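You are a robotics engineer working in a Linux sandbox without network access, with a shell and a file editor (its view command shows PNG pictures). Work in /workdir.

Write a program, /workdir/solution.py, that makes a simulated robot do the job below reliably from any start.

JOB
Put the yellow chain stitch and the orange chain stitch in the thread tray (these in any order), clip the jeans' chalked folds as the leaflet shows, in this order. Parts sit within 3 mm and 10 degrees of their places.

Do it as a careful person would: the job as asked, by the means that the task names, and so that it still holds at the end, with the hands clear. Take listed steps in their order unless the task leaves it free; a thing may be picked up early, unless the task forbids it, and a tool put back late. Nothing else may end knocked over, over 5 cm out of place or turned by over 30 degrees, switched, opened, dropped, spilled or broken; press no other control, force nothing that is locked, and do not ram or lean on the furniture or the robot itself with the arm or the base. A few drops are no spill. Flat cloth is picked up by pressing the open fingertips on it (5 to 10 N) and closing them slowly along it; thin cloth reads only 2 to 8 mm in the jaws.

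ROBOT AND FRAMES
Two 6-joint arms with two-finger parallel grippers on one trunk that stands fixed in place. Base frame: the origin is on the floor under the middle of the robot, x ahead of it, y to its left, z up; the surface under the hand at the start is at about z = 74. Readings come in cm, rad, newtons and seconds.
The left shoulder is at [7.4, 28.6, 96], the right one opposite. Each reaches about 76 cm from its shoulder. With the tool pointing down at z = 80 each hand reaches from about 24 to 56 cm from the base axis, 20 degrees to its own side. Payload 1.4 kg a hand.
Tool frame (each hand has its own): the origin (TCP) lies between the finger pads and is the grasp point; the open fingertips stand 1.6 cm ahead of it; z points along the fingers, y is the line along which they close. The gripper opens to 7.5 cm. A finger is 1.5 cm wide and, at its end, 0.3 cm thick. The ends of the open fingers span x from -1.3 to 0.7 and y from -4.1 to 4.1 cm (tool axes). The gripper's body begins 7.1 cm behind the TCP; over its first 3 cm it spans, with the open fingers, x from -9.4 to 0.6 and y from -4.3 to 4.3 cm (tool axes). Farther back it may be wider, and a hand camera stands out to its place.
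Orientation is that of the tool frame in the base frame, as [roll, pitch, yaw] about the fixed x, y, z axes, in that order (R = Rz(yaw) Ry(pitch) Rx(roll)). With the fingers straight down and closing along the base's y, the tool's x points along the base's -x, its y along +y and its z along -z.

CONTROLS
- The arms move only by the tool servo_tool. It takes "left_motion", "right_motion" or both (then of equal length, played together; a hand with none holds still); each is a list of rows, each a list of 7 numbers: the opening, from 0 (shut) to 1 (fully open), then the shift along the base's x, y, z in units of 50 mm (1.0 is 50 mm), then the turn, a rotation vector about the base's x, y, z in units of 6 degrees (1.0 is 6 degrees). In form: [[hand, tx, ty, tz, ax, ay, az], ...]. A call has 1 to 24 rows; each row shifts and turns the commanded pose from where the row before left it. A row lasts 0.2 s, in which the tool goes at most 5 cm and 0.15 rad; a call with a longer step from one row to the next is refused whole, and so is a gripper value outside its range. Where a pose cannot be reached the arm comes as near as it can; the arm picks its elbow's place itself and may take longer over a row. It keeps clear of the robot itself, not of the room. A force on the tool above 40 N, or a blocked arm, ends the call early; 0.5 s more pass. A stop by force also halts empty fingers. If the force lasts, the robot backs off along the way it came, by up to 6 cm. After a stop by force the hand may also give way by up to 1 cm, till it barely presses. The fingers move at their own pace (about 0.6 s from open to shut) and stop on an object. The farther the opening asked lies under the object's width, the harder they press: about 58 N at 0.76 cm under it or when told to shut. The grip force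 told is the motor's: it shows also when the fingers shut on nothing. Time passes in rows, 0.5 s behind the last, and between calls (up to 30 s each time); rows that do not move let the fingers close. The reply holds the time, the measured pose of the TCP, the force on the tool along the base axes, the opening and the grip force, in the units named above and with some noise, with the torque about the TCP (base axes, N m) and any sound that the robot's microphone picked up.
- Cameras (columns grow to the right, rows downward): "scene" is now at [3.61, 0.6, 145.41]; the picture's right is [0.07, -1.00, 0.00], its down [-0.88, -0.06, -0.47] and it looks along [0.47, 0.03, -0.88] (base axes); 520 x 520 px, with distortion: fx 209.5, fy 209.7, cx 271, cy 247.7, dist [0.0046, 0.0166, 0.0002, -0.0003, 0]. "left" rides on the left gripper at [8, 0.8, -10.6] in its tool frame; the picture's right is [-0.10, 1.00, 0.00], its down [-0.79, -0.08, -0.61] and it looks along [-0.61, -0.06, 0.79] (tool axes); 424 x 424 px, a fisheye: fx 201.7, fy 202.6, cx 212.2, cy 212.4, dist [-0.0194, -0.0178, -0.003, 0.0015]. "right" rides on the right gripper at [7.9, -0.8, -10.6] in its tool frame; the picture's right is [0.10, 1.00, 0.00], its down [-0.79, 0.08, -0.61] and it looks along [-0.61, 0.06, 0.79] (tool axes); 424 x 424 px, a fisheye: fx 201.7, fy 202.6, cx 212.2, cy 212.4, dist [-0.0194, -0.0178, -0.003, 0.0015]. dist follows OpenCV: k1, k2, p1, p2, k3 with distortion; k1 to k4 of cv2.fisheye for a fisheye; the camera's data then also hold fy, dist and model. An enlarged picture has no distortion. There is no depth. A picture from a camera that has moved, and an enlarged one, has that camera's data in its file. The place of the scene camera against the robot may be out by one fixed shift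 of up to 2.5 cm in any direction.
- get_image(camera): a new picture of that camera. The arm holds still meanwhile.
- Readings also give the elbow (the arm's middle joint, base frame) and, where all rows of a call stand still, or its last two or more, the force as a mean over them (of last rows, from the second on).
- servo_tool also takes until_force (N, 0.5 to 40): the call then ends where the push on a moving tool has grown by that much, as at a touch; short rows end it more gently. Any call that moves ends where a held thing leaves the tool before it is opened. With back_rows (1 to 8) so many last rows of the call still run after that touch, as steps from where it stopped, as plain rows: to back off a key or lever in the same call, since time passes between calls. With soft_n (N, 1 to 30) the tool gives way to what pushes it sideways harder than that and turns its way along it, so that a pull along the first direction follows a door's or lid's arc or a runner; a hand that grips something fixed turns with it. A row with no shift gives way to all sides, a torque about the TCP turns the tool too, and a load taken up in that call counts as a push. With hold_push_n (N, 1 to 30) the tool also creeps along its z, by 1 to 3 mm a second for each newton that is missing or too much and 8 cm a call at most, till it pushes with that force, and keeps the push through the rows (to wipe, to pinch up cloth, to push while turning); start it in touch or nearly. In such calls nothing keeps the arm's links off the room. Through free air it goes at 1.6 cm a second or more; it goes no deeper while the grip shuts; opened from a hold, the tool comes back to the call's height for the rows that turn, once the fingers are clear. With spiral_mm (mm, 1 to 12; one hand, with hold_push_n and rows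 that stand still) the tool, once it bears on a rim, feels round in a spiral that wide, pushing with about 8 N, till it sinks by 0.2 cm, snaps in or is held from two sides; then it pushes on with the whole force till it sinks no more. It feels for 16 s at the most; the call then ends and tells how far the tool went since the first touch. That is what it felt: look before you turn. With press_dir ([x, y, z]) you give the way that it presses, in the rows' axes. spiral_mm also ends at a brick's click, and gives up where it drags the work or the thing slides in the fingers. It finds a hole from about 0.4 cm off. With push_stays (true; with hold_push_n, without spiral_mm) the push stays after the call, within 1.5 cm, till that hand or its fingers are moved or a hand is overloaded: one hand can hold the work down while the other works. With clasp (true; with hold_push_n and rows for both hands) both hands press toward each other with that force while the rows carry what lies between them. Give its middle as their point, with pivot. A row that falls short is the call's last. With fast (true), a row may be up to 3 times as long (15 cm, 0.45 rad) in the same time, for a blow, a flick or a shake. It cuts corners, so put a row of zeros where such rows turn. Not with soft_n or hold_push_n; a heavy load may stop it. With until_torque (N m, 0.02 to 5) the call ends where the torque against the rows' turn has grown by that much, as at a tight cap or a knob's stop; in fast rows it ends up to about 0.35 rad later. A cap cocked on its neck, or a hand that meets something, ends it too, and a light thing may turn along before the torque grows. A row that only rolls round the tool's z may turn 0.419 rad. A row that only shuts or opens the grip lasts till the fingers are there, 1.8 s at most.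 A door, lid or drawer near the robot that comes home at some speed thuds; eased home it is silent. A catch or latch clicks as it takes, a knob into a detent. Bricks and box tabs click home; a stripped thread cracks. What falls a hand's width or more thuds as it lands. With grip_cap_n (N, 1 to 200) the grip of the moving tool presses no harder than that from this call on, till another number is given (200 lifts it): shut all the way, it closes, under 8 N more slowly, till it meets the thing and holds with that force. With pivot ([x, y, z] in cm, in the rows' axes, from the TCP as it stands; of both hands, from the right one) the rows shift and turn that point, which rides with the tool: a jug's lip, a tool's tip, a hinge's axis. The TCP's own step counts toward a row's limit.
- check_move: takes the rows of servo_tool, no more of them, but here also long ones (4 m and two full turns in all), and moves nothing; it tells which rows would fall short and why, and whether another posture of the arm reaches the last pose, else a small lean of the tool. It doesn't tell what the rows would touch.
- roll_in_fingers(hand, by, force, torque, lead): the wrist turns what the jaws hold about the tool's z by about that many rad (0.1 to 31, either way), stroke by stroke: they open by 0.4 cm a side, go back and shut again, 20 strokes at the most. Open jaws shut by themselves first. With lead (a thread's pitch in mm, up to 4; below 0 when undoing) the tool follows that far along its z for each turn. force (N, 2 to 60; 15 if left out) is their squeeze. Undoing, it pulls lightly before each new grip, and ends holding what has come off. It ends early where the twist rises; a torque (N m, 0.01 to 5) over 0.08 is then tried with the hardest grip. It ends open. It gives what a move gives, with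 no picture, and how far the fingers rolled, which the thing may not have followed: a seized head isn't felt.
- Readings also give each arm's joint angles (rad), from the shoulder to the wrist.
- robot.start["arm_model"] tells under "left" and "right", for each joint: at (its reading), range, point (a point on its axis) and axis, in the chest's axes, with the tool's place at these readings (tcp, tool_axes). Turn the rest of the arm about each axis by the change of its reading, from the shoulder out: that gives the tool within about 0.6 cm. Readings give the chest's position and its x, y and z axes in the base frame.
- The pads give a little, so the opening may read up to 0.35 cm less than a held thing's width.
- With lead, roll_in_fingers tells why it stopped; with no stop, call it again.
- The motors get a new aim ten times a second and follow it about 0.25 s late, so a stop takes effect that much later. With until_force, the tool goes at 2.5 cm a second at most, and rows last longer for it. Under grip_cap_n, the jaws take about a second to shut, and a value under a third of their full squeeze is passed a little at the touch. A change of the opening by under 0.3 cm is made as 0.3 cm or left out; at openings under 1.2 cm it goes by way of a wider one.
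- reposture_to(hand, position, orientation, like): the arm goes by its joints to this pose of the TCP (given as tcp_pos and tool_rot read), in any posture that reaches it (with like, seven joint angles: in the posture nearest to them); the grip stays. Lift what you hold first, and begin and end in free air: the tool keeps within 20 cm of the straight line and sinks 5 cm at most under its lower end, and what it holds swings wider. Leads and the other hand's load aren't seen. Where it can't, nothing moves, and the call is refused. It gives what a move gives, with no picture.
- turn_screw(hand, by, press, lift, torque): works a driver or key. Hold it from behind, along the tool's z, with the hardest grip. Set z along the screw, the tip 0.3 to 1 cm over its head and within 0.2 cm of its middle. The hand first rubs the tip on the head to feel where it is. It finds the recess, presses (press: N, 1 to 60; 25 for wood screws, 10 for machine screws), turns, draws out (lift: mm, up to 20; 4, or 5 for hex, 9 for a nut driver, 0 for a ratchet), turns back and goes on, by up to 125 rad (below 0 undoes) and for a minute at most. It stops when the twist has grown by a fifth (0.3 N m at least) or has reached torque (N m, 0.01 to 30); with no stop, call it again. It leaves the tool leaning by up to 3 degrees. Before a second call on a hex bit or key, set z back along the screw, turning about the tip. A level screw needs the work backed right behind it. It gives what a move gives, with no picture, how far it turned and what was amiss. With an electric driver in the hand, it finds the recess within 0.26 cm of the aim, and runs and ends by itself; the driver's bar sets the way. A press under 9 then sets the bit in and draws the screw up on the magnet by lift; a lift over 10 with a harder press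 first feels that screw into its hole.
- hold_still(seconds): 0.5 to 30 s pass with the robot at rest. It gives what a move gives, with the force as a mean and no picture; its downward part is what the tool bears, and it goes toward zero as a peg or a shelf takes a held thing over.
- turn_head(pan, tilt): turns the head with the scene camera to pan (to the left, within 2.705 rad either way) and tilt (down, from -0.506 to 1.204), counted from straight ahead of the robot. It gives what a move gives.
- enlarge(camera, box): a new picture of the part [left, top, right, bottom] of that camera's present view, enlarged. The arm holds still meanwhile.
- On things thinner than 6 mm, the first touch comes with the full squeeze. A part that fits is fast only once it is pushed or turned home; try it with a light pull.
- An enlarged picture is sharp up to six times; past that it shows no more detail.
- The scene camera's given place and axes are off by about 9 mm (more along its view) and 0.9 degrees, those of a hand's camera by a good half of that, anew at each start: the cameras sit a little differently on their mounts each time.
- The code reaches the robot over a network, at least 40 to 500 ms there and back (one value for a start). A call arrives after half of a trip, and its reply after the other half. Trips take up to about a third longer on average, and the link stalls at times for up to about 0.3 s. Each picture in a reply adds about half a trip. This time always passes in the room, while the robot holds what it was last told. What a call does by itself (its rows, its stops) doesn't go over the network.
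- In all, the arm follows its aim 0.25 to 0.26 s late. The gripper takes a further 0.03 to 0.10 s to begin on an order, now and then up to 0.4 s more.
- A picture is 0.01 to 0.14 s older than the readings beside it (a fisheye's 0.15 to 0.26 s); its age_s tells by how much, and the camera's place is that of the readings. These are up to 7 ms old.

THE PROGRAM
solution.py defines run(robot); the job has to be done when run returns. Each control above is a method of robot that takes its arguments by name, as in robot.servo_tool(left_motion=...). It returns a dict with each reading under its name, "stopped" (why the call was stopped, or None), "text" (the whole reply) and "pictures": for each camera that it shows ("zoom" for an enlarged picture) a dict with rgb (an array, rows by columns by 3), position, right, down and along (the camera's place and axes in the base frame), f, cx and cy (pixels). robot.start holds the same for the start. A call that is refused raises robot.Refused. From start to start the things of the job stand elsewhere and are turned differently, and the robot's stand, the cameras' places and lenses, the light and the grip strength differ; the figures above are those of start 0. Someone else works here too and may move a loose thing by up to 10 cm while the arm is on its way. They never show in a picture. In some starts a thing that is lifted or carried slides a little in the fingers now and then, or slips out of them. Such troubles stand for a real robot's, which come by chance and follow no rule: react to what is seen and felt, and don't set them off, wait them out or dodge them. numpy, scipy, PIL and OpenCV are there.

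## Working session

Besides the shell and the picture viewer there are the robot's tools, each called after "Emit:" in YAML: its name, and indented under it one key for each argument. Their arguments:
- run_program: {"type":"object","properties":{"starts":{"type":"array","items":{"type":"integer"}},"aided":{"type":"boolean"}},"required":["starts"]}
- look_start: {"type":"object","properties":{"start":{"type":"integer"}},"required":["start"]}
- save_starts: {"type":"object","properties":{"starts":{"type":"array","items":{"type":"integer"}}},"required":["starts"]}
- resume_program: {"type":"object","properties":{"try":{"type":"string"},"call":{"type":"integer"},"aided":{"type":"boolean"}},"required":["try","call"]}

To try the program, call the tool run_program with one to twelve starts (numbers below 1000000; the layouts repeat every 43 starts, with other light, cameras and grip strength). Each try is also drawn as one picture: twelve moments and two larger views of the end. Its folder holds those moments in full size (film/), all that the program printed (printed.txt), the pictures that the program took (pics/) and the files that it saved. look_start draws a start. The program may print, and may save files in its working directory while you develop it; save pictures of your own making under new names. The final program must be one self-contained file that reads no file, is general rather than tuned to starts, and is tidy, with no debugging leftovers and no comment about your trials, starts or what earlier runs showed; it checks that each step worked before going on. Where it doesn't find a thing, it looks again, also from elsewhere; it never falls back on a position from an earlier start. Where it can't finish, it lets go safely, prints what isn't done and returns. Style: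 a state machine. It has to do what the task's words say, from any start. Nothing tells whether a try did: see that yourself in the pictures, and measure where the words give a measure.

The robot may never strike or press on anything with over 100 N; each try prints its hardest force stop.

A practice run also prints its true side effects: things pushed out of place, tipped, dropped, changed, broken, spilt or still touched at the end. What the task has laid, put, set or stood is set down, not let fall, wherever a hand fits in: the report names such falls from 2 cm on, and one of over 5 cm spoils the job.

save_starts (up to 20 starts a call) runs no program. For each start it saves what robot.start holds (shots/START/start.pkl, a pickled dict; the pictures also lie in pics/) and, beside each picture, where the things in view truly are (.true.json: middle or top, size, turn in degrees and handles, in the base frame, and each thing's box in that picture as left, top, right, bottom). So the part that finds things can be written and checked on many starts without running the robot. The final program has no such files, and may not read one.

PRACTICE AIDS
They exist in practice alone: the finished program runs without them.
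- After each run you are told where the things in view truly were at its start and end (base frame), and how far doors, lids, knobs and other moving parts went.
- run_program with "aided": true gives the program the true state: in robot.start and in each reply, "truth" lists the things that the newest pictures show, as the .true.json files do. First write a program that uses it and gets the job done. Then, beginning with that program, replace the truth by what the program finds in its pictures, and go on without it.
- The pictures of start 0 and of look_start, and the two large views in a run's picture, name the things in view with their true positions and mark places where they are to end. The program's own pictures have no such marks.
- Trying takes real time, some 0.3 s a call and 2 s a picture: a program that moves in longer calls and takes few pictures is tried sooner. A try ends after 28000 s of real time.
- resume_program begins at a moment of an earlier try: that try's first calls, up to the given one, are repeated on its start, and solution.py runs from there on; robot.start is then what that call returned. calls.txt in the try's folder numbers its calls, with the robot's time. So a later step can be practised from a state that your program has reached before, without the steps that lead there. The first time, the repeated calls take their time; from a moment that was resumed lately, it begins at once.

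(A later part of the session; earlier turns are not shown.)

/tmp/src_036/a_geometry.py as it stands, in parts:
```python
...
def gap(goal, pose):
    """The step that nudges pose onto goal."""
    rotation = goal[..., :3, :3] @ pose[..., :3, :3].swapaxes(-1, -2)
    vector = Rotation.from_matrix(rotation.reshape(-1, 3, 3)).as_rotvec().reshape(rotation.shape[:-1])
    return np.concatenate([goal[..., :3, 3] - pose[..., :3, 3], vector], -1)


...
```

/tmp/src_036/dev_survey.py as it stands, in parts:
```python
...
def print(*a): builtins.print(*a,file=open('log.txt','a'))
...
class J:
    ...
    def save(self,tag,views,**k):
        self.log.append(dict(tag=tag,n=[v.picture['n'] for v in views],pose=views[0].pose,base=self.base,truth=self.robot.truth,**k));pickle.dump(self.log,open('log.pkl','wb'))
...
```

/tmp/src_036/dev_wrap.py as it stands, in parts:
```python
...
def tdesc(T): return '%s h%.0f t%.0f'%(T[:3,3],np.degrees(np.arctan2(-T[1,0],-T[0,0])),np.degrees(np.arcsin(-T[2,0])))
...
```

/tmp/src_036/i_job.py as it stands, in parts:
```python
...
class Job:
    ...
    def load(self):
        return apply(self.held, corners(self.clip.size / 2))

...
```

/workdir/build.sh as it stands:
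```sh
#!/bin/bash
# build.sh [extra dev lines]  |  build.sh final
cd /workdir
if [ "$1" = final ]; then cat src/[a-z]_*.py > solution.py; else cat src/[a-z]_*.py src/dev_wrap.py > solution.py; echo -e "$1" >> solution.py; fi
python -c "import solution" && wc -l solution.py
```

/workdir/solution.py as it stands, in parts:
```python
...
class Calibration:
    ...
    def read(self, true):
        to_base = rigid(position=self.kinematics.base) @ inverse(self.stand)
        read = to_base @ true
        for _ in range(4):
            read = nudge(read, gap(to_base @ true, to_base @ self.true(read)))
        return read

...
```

```bash
cd /workdir && sed -n 254p runs/037_start178/log.txt | cut -c200-900; sed -n 332,339p runs/037_start178/calls.txt; python - <<'E'
import pickle,numpy as np,solution as S,glob
from PIL import Image
np.set_printoptions(precision=2,suppress=True,linewidth=220)
M=pickle.load(open('runs/037_start178/moves.pkl','rb'))
for m in M:
    if 329<=m['call']<=340 and m['side']=='right':
        print(m['call'],m['state'],m['n'],'read',S.tdesc(m['read']),'true',S.tdesc(m['true']),'lead',S.gap(m['command'],m['read'])*S.DEG,'q',np.array(m['q']),'F',m['F'],m['w'])
P=[p for p in sorted(glob.glob('runs/037_start178/pics/*.png'))]
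P=[p for p in P if not p.split('/')[-1].startswith('000')]
print(len(P),[p[-14:] for p in P[127:137]])
fs=[P[k] for k in (129,130,131,134,135)]
M=Image.new('RGB',(2000,400))
for i,f in enumerate(fs): M.paste(Image.open(f).convert('RGB').resize((400,400)),(i*400,0))
M.save('m1.png')
E
```

```text
nd): the force on the tool passed its limit at 40 N (the readings are from after the stop); the commanded pose is now the measured one']
332 482.8 s enlarge
333 485.2 s servo_tool
334 486.3 s servo_tool
335 487.6 s servo_tool
336 488.8 s hold_still
337 489.9 s hold_still
338 491.1 s servo_tool
339 493.0 s servo_tool
329 reach_clip 23 read [ 48.54 -36.74  82.14] h64 t18 true [ 12.78 -27.8   82.25] h61 t18 lead [ 0.    0.01 -0.33  0.13  0.76  0.54] q [-0.17  0.67  0.    1.54  0.81  1.28 -1.27] F [-0.9, 0.4, 0.4] 2.44
330 reach_clip 0 read [ 48.54 -36.74  82.14] h64 t18 true [ 12.78 -27.8   82.25] h61 t18 lead [0. 0. 0. 0. 0. 0.] q [-0.17  0.67  0.    1.54  0.81  1.28 -1.27] F [-1.6, 0.5, 1.1] 2.44
333 grip_clip 7 read [ 48.77 -36.62  78.41] h65 t17 true [ 12.93 -27.77  78.6 ] h61 t18 lead [-0.14 -0.02 -0.18 -0.01  0.4  -0.11] q [-0.17  0.75  0.    1.57  0.71  1.28 -1.28] F [-0.2, -0.1, 0.1] 2.44
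334 grip_clip 2 read [ 48.57 -36.6   78.08] h65 t17 true [ 12.74 -27.75  78.28] h61 t18 lead [-0.06 -0.06  0.   -0.05  0.3  -0.08] q [-0.17  0.75  0.    1.58  0.71  1.28 -1.28] F [-2.5, 1.3, 0.2] 2.44
337 grip_clip 0 read [ 48.67 -36.61  78.13] h65 t17 true [ 12.83 -27.76  78.33] h61 t18 lead [0. 0. 0. 0. 0. 0.] q [-0.17  0.76  0.    1.57  0.71  1.29 -1.29] F [0.8, 0.5, -0.8] 1.05
338 let_go 2 read [ 48.73 -36.62  78.19] h65 t17 true [ 12.89 -27.77  78.38] h61 t18 lead [-0.06  0.01 -0.06 -0.1   0.05  0.  ] q [-0.17  0.76  0.    1.57  0.72  1.28 -1.29] F [0.1, -0.3, -0.2] 2.44
339 let_go 6 read [ 48.56 -36.59  82.41] h65 t17 true [ 12.71 -27.75  82.56] h61 t18 lead [ 0.19 -0.02  0.33 -0.13 -0.54  0.09] q [-0.17  0.69  0.    1.51  0.86  1.28 -1.29] F [0.5, 0.0, -0.3] 2.44
340 find_clips 24 read [ 28.07 -43.02 101.  ] h-30 t15 true [ -7.3  -33.95 100.94] h-33 t16 lead [-0.07  0.02 -0.   -0.08  0.26 -0.23] q [-0.53 -0.13  0.    1.82  1.19  1.56 -0.01] F [1.2, -1.4, 0.3] 2.44
215 ['s/369_zoom.png', 's/370_zoom.png', '/374_right.png', 's/375_zoom.png', 's/384_zoom.png', 's/385_zoom.png', 's/386_zoom.png', '/389_right.png', 's/390_zoom.png', '/398_right.png']
```

View /workdir/m1.png

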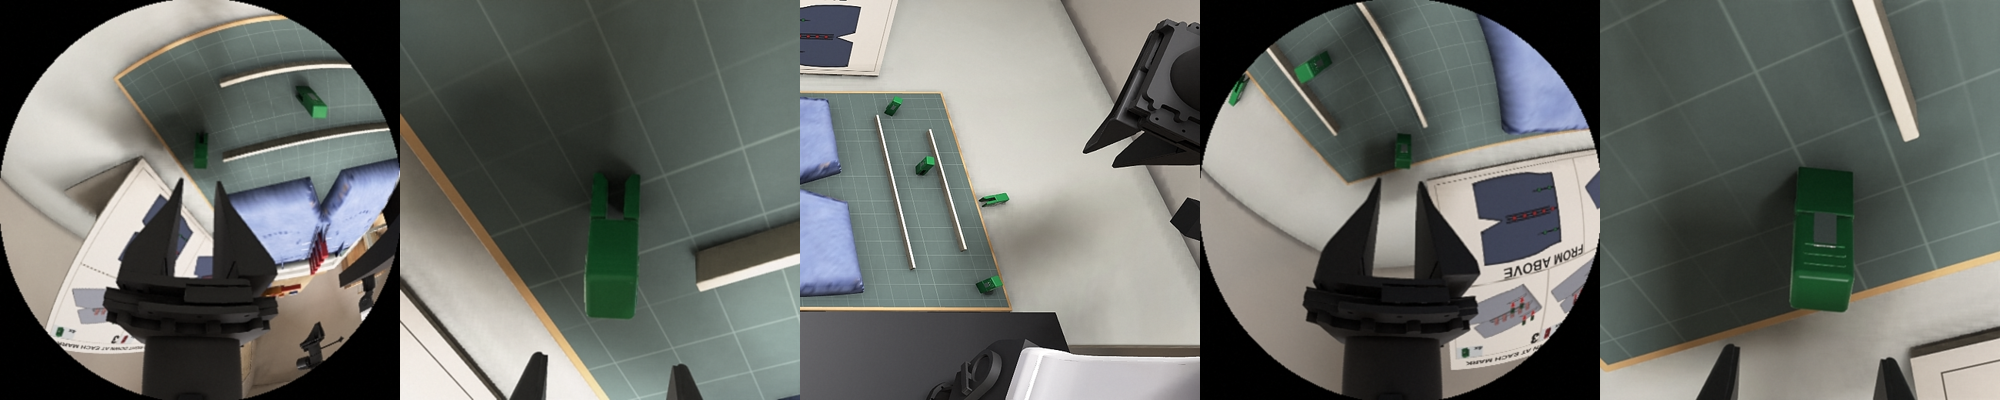

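```bash
cd /workdir && ./build.sh final && wc -l solution.py && awk 'length>120' solution.py | wc -l && python -c "import ast;ast.parse(open('solution.py').read());print('ok')" && python -m pyflakes solution.py 2>&1 | head; grep -n "open(\|pickle\|truth\|imwrite\|np.save\|np.load" solution.py; ls src; diff -r src /tmp/src_036 | head
```

```text
1869 solution.py
1869 solution.py
0
ok
python3.13: No module named pyflakes
567:        """Where shoulder, elbow and the wrist's two joints are, given the tool's poses as read and in truth."""
a_geometry.py
b_view.py
c_arm.py
d_terrain.py
dev_survey.py
dev_wrap.py
e_clips.py
f_threads.py
g_plan.py
h_station.py
i_job.py
```

```bash
cd /workdir && sed -n 1,420p solution.py
```

```text
"""Pull two chain stitches out of a pair of jeans, lay them in the tray, then clip the chalked folds.

Lengths are in cm. Poses are 4x4 matrices in the board frame: x and y count from the middle of
the board (+y towards the tray), z from the floor. The board's printed grid and the jeans' marks
locate every picture, and these located pictures calibrate the arms as the job goes on.
"""
import copy
import itertools
from collections import Counter, namedtuple

import cv2
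import numpy as np
from scipy.ndimage import gaussian_filter1d, maximum_filter1d, minimum_filter1d
from scipy.optimize import least_squares
from scipy.sparse.csgraph import connected_components
from scipy.spatial.distance import cdist
from scipy.spatial.transform import Rotation

# ---------------------------------------------------------------- shapes of the things

TABLE_Z, MAT_Z, JEANS_Z = 74.0, 74.9, 77.7
WALL_Y = -64.0
MAT_HALF = (16.5, 36.5)
GRID_PITCH = (1.946, 1.974)
RACKS = ((12.0, -25.0), (9.0, -32.0))             # half length along x, y
RACK_TOP = 76.1
TRAY_Y, TRAY_HALF, TRAY_FLOOR, TRAY_RIM = 30.0, (13.1, 6.0), 75.3, 77.1
JEANS_SIDE = ((0, -9.3), (2.5, -18), (15, -18), (15.3, -4), (15, 3), (13.5, 11), (13.4, 15))
JEANS_SHAPE = JEANS_SIDE + tuple((-x, y) for x, y in JEANS_SIDE[:0:-1])
FOLDS = ((0.0, -8.0, 14.3, 79.6), (7.8, 4.0, 14.3, 78.9), (-7.8, 4.0, 14.3, 78.9))   # x, y from, y to, top
SEAM_X, SEAM_END = 1.1, 10.65                     # where the chain stitches leave their seams
STRAND_CELL = 0.25
THREAD_LENGTH, THREAD_OPENING = 26.0, 2.2
CLIP_SIZE = {'red': np.array([1.5, 1.1, 4.6]), 'green': np.array([1.3, 1.1, 3.6])}   # along slot, across, up
JAW_LENGTH = {'red': 2.1, 'green': 1.5}
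MARKS = {'red': [(0.0, 12.0 - 4.21 * k) for k in range(5)],
         'green': [(x, y) for x in (7.8, -7.8) for y in (12.2, 7.3)]}

FINGER_PROFILE = ((1.6, 0.25), (-0.4, 0.65), (-2.4, 1.4), (-5.4, 2.9), (-7.1, 2.9))   # tool z, thickness
FINGER_FRONT = 0.65                               # tool x of the fingers' edge that faces the camera
FINGERTIPS = [(FINGER_FRONT, 0, FINGER_PROFILE[0][0])]
PINCH = np.array([0.0, 0.0, 0.95])                # where the fingers hold a thing, in the tool frame
FULL_OPENING, PAD_GIVE = 7.5, 0.06
UP = np.array([0.0, 0.0, 1.0])
RANDOM = np.random.default_rng(0)


# ---------------------------------------------------------------- poses

def turn(vector):
    """Rotation matrices for rotation vectors of any batch shape."""
    vector = np.asarray(vector, float)
    return Rotation.from_rotvec(vector.reshape(-1, 3).copy()).as_matrix().reshape(vector.shape + (3,))


def rigid(rotation=np.eye(3), position=(0, 0, 0)):
    position = np.asarray(position, float)
    pose = np.zeros(np.broadcast_shapes(rotation.shape[:-2], position.shape[:-1]) + (4, 4))
    pose[..., :3, :3], pose[..., :3, 3], pose[..., 3, 3] = rotation, position, 1
    return pose


def planar(place):
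    """Poses for places (x, y, yaw)."""
    place = np.asarray(place, float)
    return rigid(turn(place * UP), place * (1, 1, 0))


def inverse(pose):
    return np.linalg.inv(pose)


def apply(pose, points):
    """Points (n, 3) carried by poses (..., 4, 4)."""
    return np.asarray(points, float) @ pose[..., :3, :3].swapaxes(-1, -2) + pose[..., None, :3, 3]


def nudge(pose, step):
    """The pose shifted by step[:3] and turned about its own origin by step[3:]."""
    step = np.asarray(step, float)
    return rigid(turn(step[..., 3:]) @ pose[..., :3, :3], pose[..., :3, 3] + step[..., :3])


def gap(goal, pose):
    """The step that nudges pose onto goal."""
    rotation = goal[..., :3, :3] @ pose[..., :3, :3].swapaxes(-1, -2)
    vector = Rotation.from_matrix(rotation.reshape(-1, 3, 3)).as_rotvec().reshape(rotation.shape[:-1])
    return np.concatenate([goal[..., :3, 3] - pose[..., :3, 3], vector], -1)


def raised(pose, height):
    return rigid(position=np.multiply.outer(height, UP)) @ pose


def pointing(heading, tilt):
    """Tool rotation whose fingers lean from straight down by tilt towards heading (degrees)."""
    return (turn(np.multiply.outer(np.radians(heading), UP))
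            @ turn(np.multiply.outer(np.radians(tilt), (0, -1, 0))) @ np.diag([-1.0, 1, -1]))


def dot(a, b):
    return (a * b).sum(-1)


def length(vector):
    return np.linalg.norm(vector, axis=-1)


def lattice(*axes):
    return np.stack(np.meshgrid(*axes, indexing='ij'), -1).reshape(-1, len(axes)).astype(float)


def corners(half):
    return lattice(*[(-h, h) for h in half])


def box_points(size):
    """The corners and the middles of the edges and faces of a box."""
    return lattice(*np.linspace(-0.5, 0.5, 3) * size[:, None])


def hand_parts(opening):
    """Point clouds (tool frame) of the hand's convex parts that the hand's camera can see."""
    depths, thickness = np.array(FINGER_PROFILE[::-1]).T
    parts = []
    for side in (-1, 1):
        for levels in ((1.6, 1.0, 0.3, -0.4), (-0.4, -1.4, -2.4), (-2.4, -3.9, -5.4, -7.1)):
            parts.append(np.array([
                (x, side * (opening / 2 + y), z) for z in levels
                for x in np.linspace(FINGER_FRONT, z - 1.85, 2 + int((1.6 - z) * 0.7))
                for y in (0, np.interp(z, depths, thickness))]))
    parts.append(lattice(np.linspace(-9.4, 0.6, 6), np.linspace(-4.5, 4.5, 7), (-7.1, -10.1)))
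    parts.append(lattice((-8.5, -4.4, -0.3), (-4, 0, 4), (-10.1, -15, -20, -25)))
    return parts


# ---------------------------------------------------------------- pictures and where they were taken

class View:
    """A picture with its lens and the camera's pose."""

    def __init__(self, picture, pose):
        self.picture, self.pose = picture, pose
        self.rgb = picture['rgb'].astype(np.float32)
        self.log = np.log(cv2.GaussianBlur(self.rgb, (0, 0), 0.7) + 10)
        self.fisheye = picture.get('model') == 'fisheye'
        self.centre = np.array([picture['cx'], picture['cy']]) - 0.5
        self.clear = np.ones(self.rgb.shape[:2], np.float32)        # 1 where the picture shows the room
        if self.fisheye:
            self.clear[length(np.indices(self.clear.shape).T - self.centre) > len(self.clear) / 2 - 6] = 0

    def project(self, points, pose=None):
        x, y, z = np.moveaxis(apply(inverse(self.pose if pose is None else pose), points), -1, 0)
        lens = self.picture
        if self.fisheye:
            radius = np.hypot(x, y) + 1e-9
            angle = np.arctan2(radius, z)
            bend = np.polyval([*lens['dist'][::-1], 1], np.minimum(angle, 1.2) ** 2)
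            scale = angle * bend / radius
        else:
            scale = 1 / np.maximum(z, 0.1)
        return np.stack([lens['f'] * x * scale, lens.get('fy', lens['f']) * y * scale], -1) + self.centre

    def pixels_per_cm(self, point):
        offset = apply(inverse(self.pose), [point])[0]
        return self.picture['f'] / (length(offset) if self.fisheye else max(offset[2], 1))

    def hit(self, pixels, terrain, heights):
        """Where the rays through pixels of an enlarged picture meet a height map."""
        rays = np.c_[pixels - self.centre, np.full(len(pixels), self.picture['f'])] @ self.pose[:3, :3].T
        levels = np.arange(80, TABLE_Z - 0.1, -0.08)
        path = self.pose[:3, 3] + rays[:, None] * ((levels - self.pose[2, 3]) / np.minimum(rays[:, 2:], -1))[..., None]
        return path[np.arange(len(path)), (levels <= terrain.height(heights, path) + 0.1).argmax(1)]

    def paint(self, image, points, value, pose=None):
        """Fill the outline of a convex body."""
        pixels = np.clip(self.project(points, pose), -2000, 2000)
        cv2.fillConvexPoly(image, cv2.convexHull(np.round(pixels * 8).astype(np.int32)), value, shift=3)

    def footprint(self, points):
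        """An image that is 1 within the outline of those points that lie ahead of the camera."""
        image, ahead = np.zeros_like(self.clear), apply(inverse(self.pose), points)[:, 2] > 1
        if ahead.any():
            self.paint(image, points[ahead], 1)
        return image

    def hide_hand(self, opening, eye):
        for part in hand_parts(opening):
            self.paint(self.clear, part, 0, eye)
        self.clear = cv2.erode(self.clear, np.ones((5, 5)), borderValue=0)

    def without(self, bodies):
        """A copy of the view in which whatever lies behind these convex bodies does not count."""
        view = copy.copy(self)
        view.clear = self.clear * np.prod([1 - self.footprint(points) for points in bodies], 0, np.float32)
        return view

    def shows(self, points, pose=None):
        return sample(self.clear, self.project(points, pose)) > 0.99


def sample(image, pixels):
    """Image values at pixels (..., 2); zero outside the image."""
    count = pixels.size // 2
    flat = np.zeros((count // 1024 + 1, 1024, 2), np.float32)
    flat.reshape(-1, 2)[:count] = np.clip(pixels, -1e4, 1e4).reshape(-1, 2)
    values = cv2.remap(image, flat, None, cv2.INTER_LINEAR).reshape((-1,) + image.shape[2:])
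    return values[:count].reshape(pixels.shape[:-1] + image.shape[2:])


def reported_pose(picture):
    axes = np.array([picture['right'], picture['down'], picture['along']], float).T
    return rigid(Rotation.from_matrix(axes).as_matrix(), picture['position'])


def along(segments, z, spacing):
    """Points on level segments, and the normals to their right."""
    points, normals = [], []
    for a, b in np.array(segments, float):
        count = max(1, round(length(b - a) / spacing))
        points += [(*(a + (b - a) * (k + 0.5) / count), z) for k in range(count)]
        normals += [np.array([b[1] - a[1], a[0] - b[0], 0]) / length(b - a)] * count
    return np.array(points), np.array(normals)


def ring(polygon):
    return list(zip(polygon, polygon[1:] + polygon[:1]))


def rectangle(half_x, half_y, x=0.0, y=0.0):
    return [(x + half_x, y - half_y), (x + half_x, y + half_y), (x - half_x, y + half_y), (x - half_x, y - half_y)]


BRIGHT, RED, BLUE = np.full(3, 1 / 3), np.array([1.0, 0, 0]), np.array([-0.5, -0.5, 1])

# Outlines for a rough search: points, normals, and the colour that grows along the normals.
Outline = namedtuple('Outline', 'points normals colour')
OUTLINES = (Outline(*along(ring(rectangle(*MAT_HALF)), MAT_Z, 2.5), BRIGHT * 2),
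            Outline(*along(ring(JEANS_SHAPE), MAT_Z + 1.4, 2.5), BLUE * -6))

# Lines for the exact fit: a step grows along the normal, a ridge is a bright line; width in cm.
Lines = namedtuple('Lines', 'points normals colour is_ridge width contrast on_jeans')
RIM_SIDES, RIM_ENDS = (Lines(*along(ring(rectangle(*MAT_HALF))[k::2], MAT_Z, 0.5), RED, False, 0.03, 0.04, False)
                       for k in (0, 1))
GRID = Lines(*along([((k * GRID_PITCH[0], -35.5), (k * GRID_PITCH[0], 35.5)) for k in range(-8, 9)]
                    + [((-15.5, k * GRID_PITCH[1]), (15.5, k * GRID_PITCH[1])) for k in range(-18, 19)], MAT_Z, 0.5),
             BRIGHT, True, 0.05, 0.008, False)
WAISTBAND = Lines(*along([((a, 11.26), (b, 11.26)) for a, b in ((-12, -9), (-6.8, -2), (2, 6.8), (9, 12))],
                         JEANS_Z - 0.05, 0.15), BRIGHT, False, 0.2, 0.04, True)
CHALK = Lines(*along([((a, y), (a + 1.2, y)) for a in (-3, 1.8) for y in (12.0, 3.47, -0.53)], JEANS_Z - 0.05, 0.1),
              BRIGHT, True, 0.35, 0.03, True)
LINES = (GRID, RIM_SIDES, RIM_ENDS, WAISTBAND, CHALK)


def search(score, spread, batch=400):
    """Cross-entropy search for the best scoring parameters, which lie about spread from zero."""
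    mean, covariance = np.zeros(len(spread)), np.diag(np.square(spread))
    for count in [3 * batch] + [batch] * (3 + int(1.4 * len(spread))):
        draws = RANDOM.multivariate_normal(mean, covariance, count)
        best = draws[np.argsort(score(draws) - length(draws / spread) ** 2)[-6 - batch // 16:]]
        mean, covariance = best.mean(0), 0.3 * covariance + np.cov(best.T)
    return mean


def search_outlines(view, poses_for, spread):
    """Search for the parameters whose camera pose best fits the outlines of the mat and the jeans.

    Returns the parameters, and the mean contrast across the outlines that are in sight (1 at best).
    """
    def contrast(poses):
        total, seen = 0, 0
        for (points, normals, _), image in zip(OUTLINES, images):
            for reach in (0.7, 1.5, 3.0):
                inner, outer = (sample(image, view.project(points + normals * d, poses)) for d in (-reach, reach))
                valid = inner[..., 1] * outer[..., 1] > 0.99
                total = total + (np.tanh(outer[..., 0] - inner[..., 0]) * valid).sum(-1)
                seen = seen + valid.sum(-1)
        return total, seen

    images = [np.dstack([view.log @ outline.colour, view.clear]).astype(np.float32) for outline in OUTLINES]
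    mean = search(lambda draws: contrast(poses_for(draws))[0], spread)
    total, seen = contrast(poses_for(mean))
    return mean, total / max(seen, 60)


def unobstructed(view, lines, tray):
    """Which points of the lines the camera should see."""
    visible, camera = view.shows(lines.points), view.pose[:3, 3]
    if not lines.on_jeans:
        for share in (0.1, 0.6):
            ray = lines.points + (camera - lines.points) * share * (JEANS_Z - MAT_Z) / (camera[2] - MAT_Z)
            visible &= (np.abs(ray[:, :2] - (0, -1.5)) > (15.3, 16.6)).any(1)
            visible &= (np.abs(apply(inverse(tray), ray)[:, :2]) > TRAY_HALF).any(1)
    return visible


Sighting = namedtuple('Sighting', 'view lines points pixels normals scale weights sought')


def find_lines(view, lines, tray, reach):
    """Look across each visible line point, reach cm to both sides, for the line itself."""
    visible = unobstructed(view, lines, tray)
    points, normals = lines.points[visible], lines.normals[visible]
    pixels = view.project(points)
    tangent = view.project(points + 0.01 * np.cross(UP, normals)) - pixels
    tangent /= length(tangent)[:, None] + 1e-12
    across = tangent[:, ::-1] * (-1, 1)
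    scale = dot(view.project(points + 0.01 * normals) - pixels, across) * 100
    across *= (np.sign(scale) * np.maximum(0.5, np.abs(scale) * lines.width / 3))[:, None]
    scale = np.abs(scale)
    samples = np.maximum(3, reach * scale / length(across))
    offsets = np.arange(-int(samples.max(initial=3)) - 8, int(samples.max(initial=3)) + 9)
    tracks = pixels[:, None] + offsets[:, None] * across[:, None]
    colours = sum(sample(view.rgb, tracks + k * tangent[:, None]) for k in (-2, -1, 0, 1, 2)) / 5 + 8
    profile = np.log(colours @ lines.colour)
    if lines.is_ridge:
        response = gaussian_filter1d(profile, 1.5, 1) - gaussian_filter1d(profile, 5, 1)
    else:
        response = gaussian_filter1d(profile, 2, 1, order=1)
    usable = minimum_filter1d(sample(view.clear, tracks), 9, 1) > 0.99
    if lines is GRID and len(points):
        tint = colours / colours.mean(2, keepdims=True)
        usable &= maximum_filter1d(length(tint - np.median(tint[:, len(offsets) // 2], 0)), 13, 1) < 0.2
        usable &= maximum_filter1d(profile, 17, 1) - minimum_filter1d(profile, 17, 1) < 0.5
    peak = (response * (usable & (np.abs(offsets) <= samples[:, None])))[:, 1:-1].argmax(1) + 1
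    rows = np.arange(len(points))
    before, top, after = (response[rows, peak + k] for k in (-1, 0, 1))
    found = (top > lines.contrast) & (top >= before) & (top >= after) & usable[rows, peak] & (peak > 1)
    sought = (scale > (1.5 / lines.width if lines.on_jeans else 2)) & usable[:, len(offsets) // 2]
    found &= sought
    shift = offsets[peak] + 0.5 * (before - after) / np.minimum(before - 2 * top + after, -1e-9)
    return Sighting(view, lines, points[found], (pixels + shift[:, None] * across)[found],
                    (across / dot(across, across)[:, None])[found], (scale / length(across))[found],
                    np.minimum(top / (3 * lines.contrast), 1)[found], sought.sum())


Fix = namedtuple('Fix', 'pose information good')


def fit_lines(views, spread, tray, jeans):
    """Refine the common camera pose of the views, whose standard deviation is spread, on the lines they show.

    The fix is good if a fair share of each kind of line then lies where it belongs.
    """
    def sight(reach):
        return [find_lines(view, lines, tray, reach) for view in views for lines in kinds]

    def misfit(sighting, step):
        return dot(sighting.view.project(sighting.points, nudge(start, step)) - sighting.pixels, sighting.normals)

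    kinds = [lines._replace(points=apply(jeans, lines.points)) if lines.on_jeans else lines for lines in LINES]
    start, step, stiffness = views[0].pose, np.zeros(6), np.diag(spread ** -2.0)
    for reach, tolerance in ((0.9, 0.3), (0.9, 0.15), (0.6, 0.06), (0.15, 0.0)):
        sightings = sight(reach)
        weights = np.concatenate([s.weights for s in sightings]) / 8
        noise = np.maximum(1.2, tolerance * np.concatenate([s.scale for s in sightings]))
        errors, *nearby = (np.concatenate([misfit(s, step + e) for s in sightings]) for e in 1e-4 * np.eye(7, 6, -1))
        slopes = (np.array(nearby) - errors).T * 1e4
        for _ in range(8):
            weighted = slopes.T * weights / (noise * (1 + (errors / noise) ** 2)) ** 2
            information = weighted @ slopes
            change = -np.linalg.solve(information + stiffness, weighted @ errors + stiffness @ step)
            step, errors = step + change, errors + slopes @ change
        for view in views:
            view.pose = nudge(start, step)

    tally = np.array([((np.abs(misfit(s, step)) < np.maximum(2, 0.08 * s.scale)).sum(),
                       len(s.points) if s.lines is GRID else s.sought) for s in sight(0.9)])
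    hits, sought = tally.reshape(len(views), -1, 2).sum(0).T
    good = hits.sum() > 60 and hits[0] >= 0.45 * sought[0] - 10 and (hits >= 0.35 * sought - 8).all()
    return Fix(views[0].pose, information, good)


def find_fingertips(views, eye, opening):
    """The middle between the open fingertips in the camera's frame, from pictures with varied backgrounds."""
    def contrast(shifts):
        total = 0
        for view in views:
            pixels, ahead = (view.project(outline + d, rigid(position=shifts) @ eye) for d in (0, 0.01 * tangents))
            across = (ahead - pixels)[..., ::-1] * (-1, 1) / length(ahead - pixels)[..., None]
            for reach in (1, 3, 9):
                step = sample(view.log, pixels + reach * across) - sample(view.log, pixels - reach * across)
                total = total + np.tanh(1.5 * length(step)).sum(-1)
        return total

    edge = np.array([(FINGER_FRONT, 0.6, -0.4), (FINGER_FRONT, 0.23, 1.6), (FINGER_FRONT, 0, 1.6),
                     (-0.3, 0, 1.6), (-2.3, 0, -0.4)]) + (0, opening / 2, 0)
    segments = [(a * (1, side, 1), b * (1, side, 1)) for side in (-1, 1) for a, b in zip(edge, edge[1:])]
    outline = np.vstack([np.linspace(a, b, 12)[1:-1] for a, b in segments])
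    tangents = np.repeat([b - a for a, b in segments], 10, 0)
    return apply(inverse(rigid(position=search(contrast, np.full(3, 0.8))) @ eye), FINGERTIPS)[0]

# ---------------------------------------------------------------- an arm and its calibration

class Kinematics:
    """Closed-form joint angles, axes and room to spare for tool poses as the motors read them."""
    LEAST_BEND, JOINT_MARGIN = 0.27, 0.05         # the elbow stays bent, and the joints stay off their stops

    def __init__(self, model, chest):
        moving = [k for k, axis in enumerate(model['axis']) if length(axis) > 0.5]
        points = np.array(model['point'])[moving] + chest
        tool = rigid(np.array(model['tool_axes']).T, np.add(model['tcp'], chest))
        wrist = points[5] + tool[:3, 2] * dot(points[4] - points[5], tool[:3, 2])
        self.base = np.array([*points[0, :2], points[1, 2]])
        self.offset = length(points[1] - self.base)
        self.links = length(np.diff([*points[1:4], wrist], axis=0))
        self.wrist = apply(inverse(tool), [wrist])
        ranges = np.array(model['range'])[moving]
        self.limits = ranges - ranges.mean(1, keepdims=True)
        self.reference = (tool, *self.solve(tool)[:3])
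        self.limits[1:4] = (ranges + (self.reference[1] - np.array(model['at'])[moving])[:, None])[1:4]
        self.limits += (self.JOINT_MARGIN, -self.JOINT_MARGIN)
        self.limits[2, 0] = self.LEAST_BEND

    def solve(self, tool):
        """Joint angles, points on the joints' axes, the axes, and how much farther the arm could stretch."""
        upper, fore, hand = self.links
        wrist, x, z = apply(tool, self.wrist)[..., 0, :], tool[..., :3, 0], tool[..., :3, 2]
        outward = (wrist - self.base) * (1, 1, 0)
        outward /= length(outward)[..., None]
```

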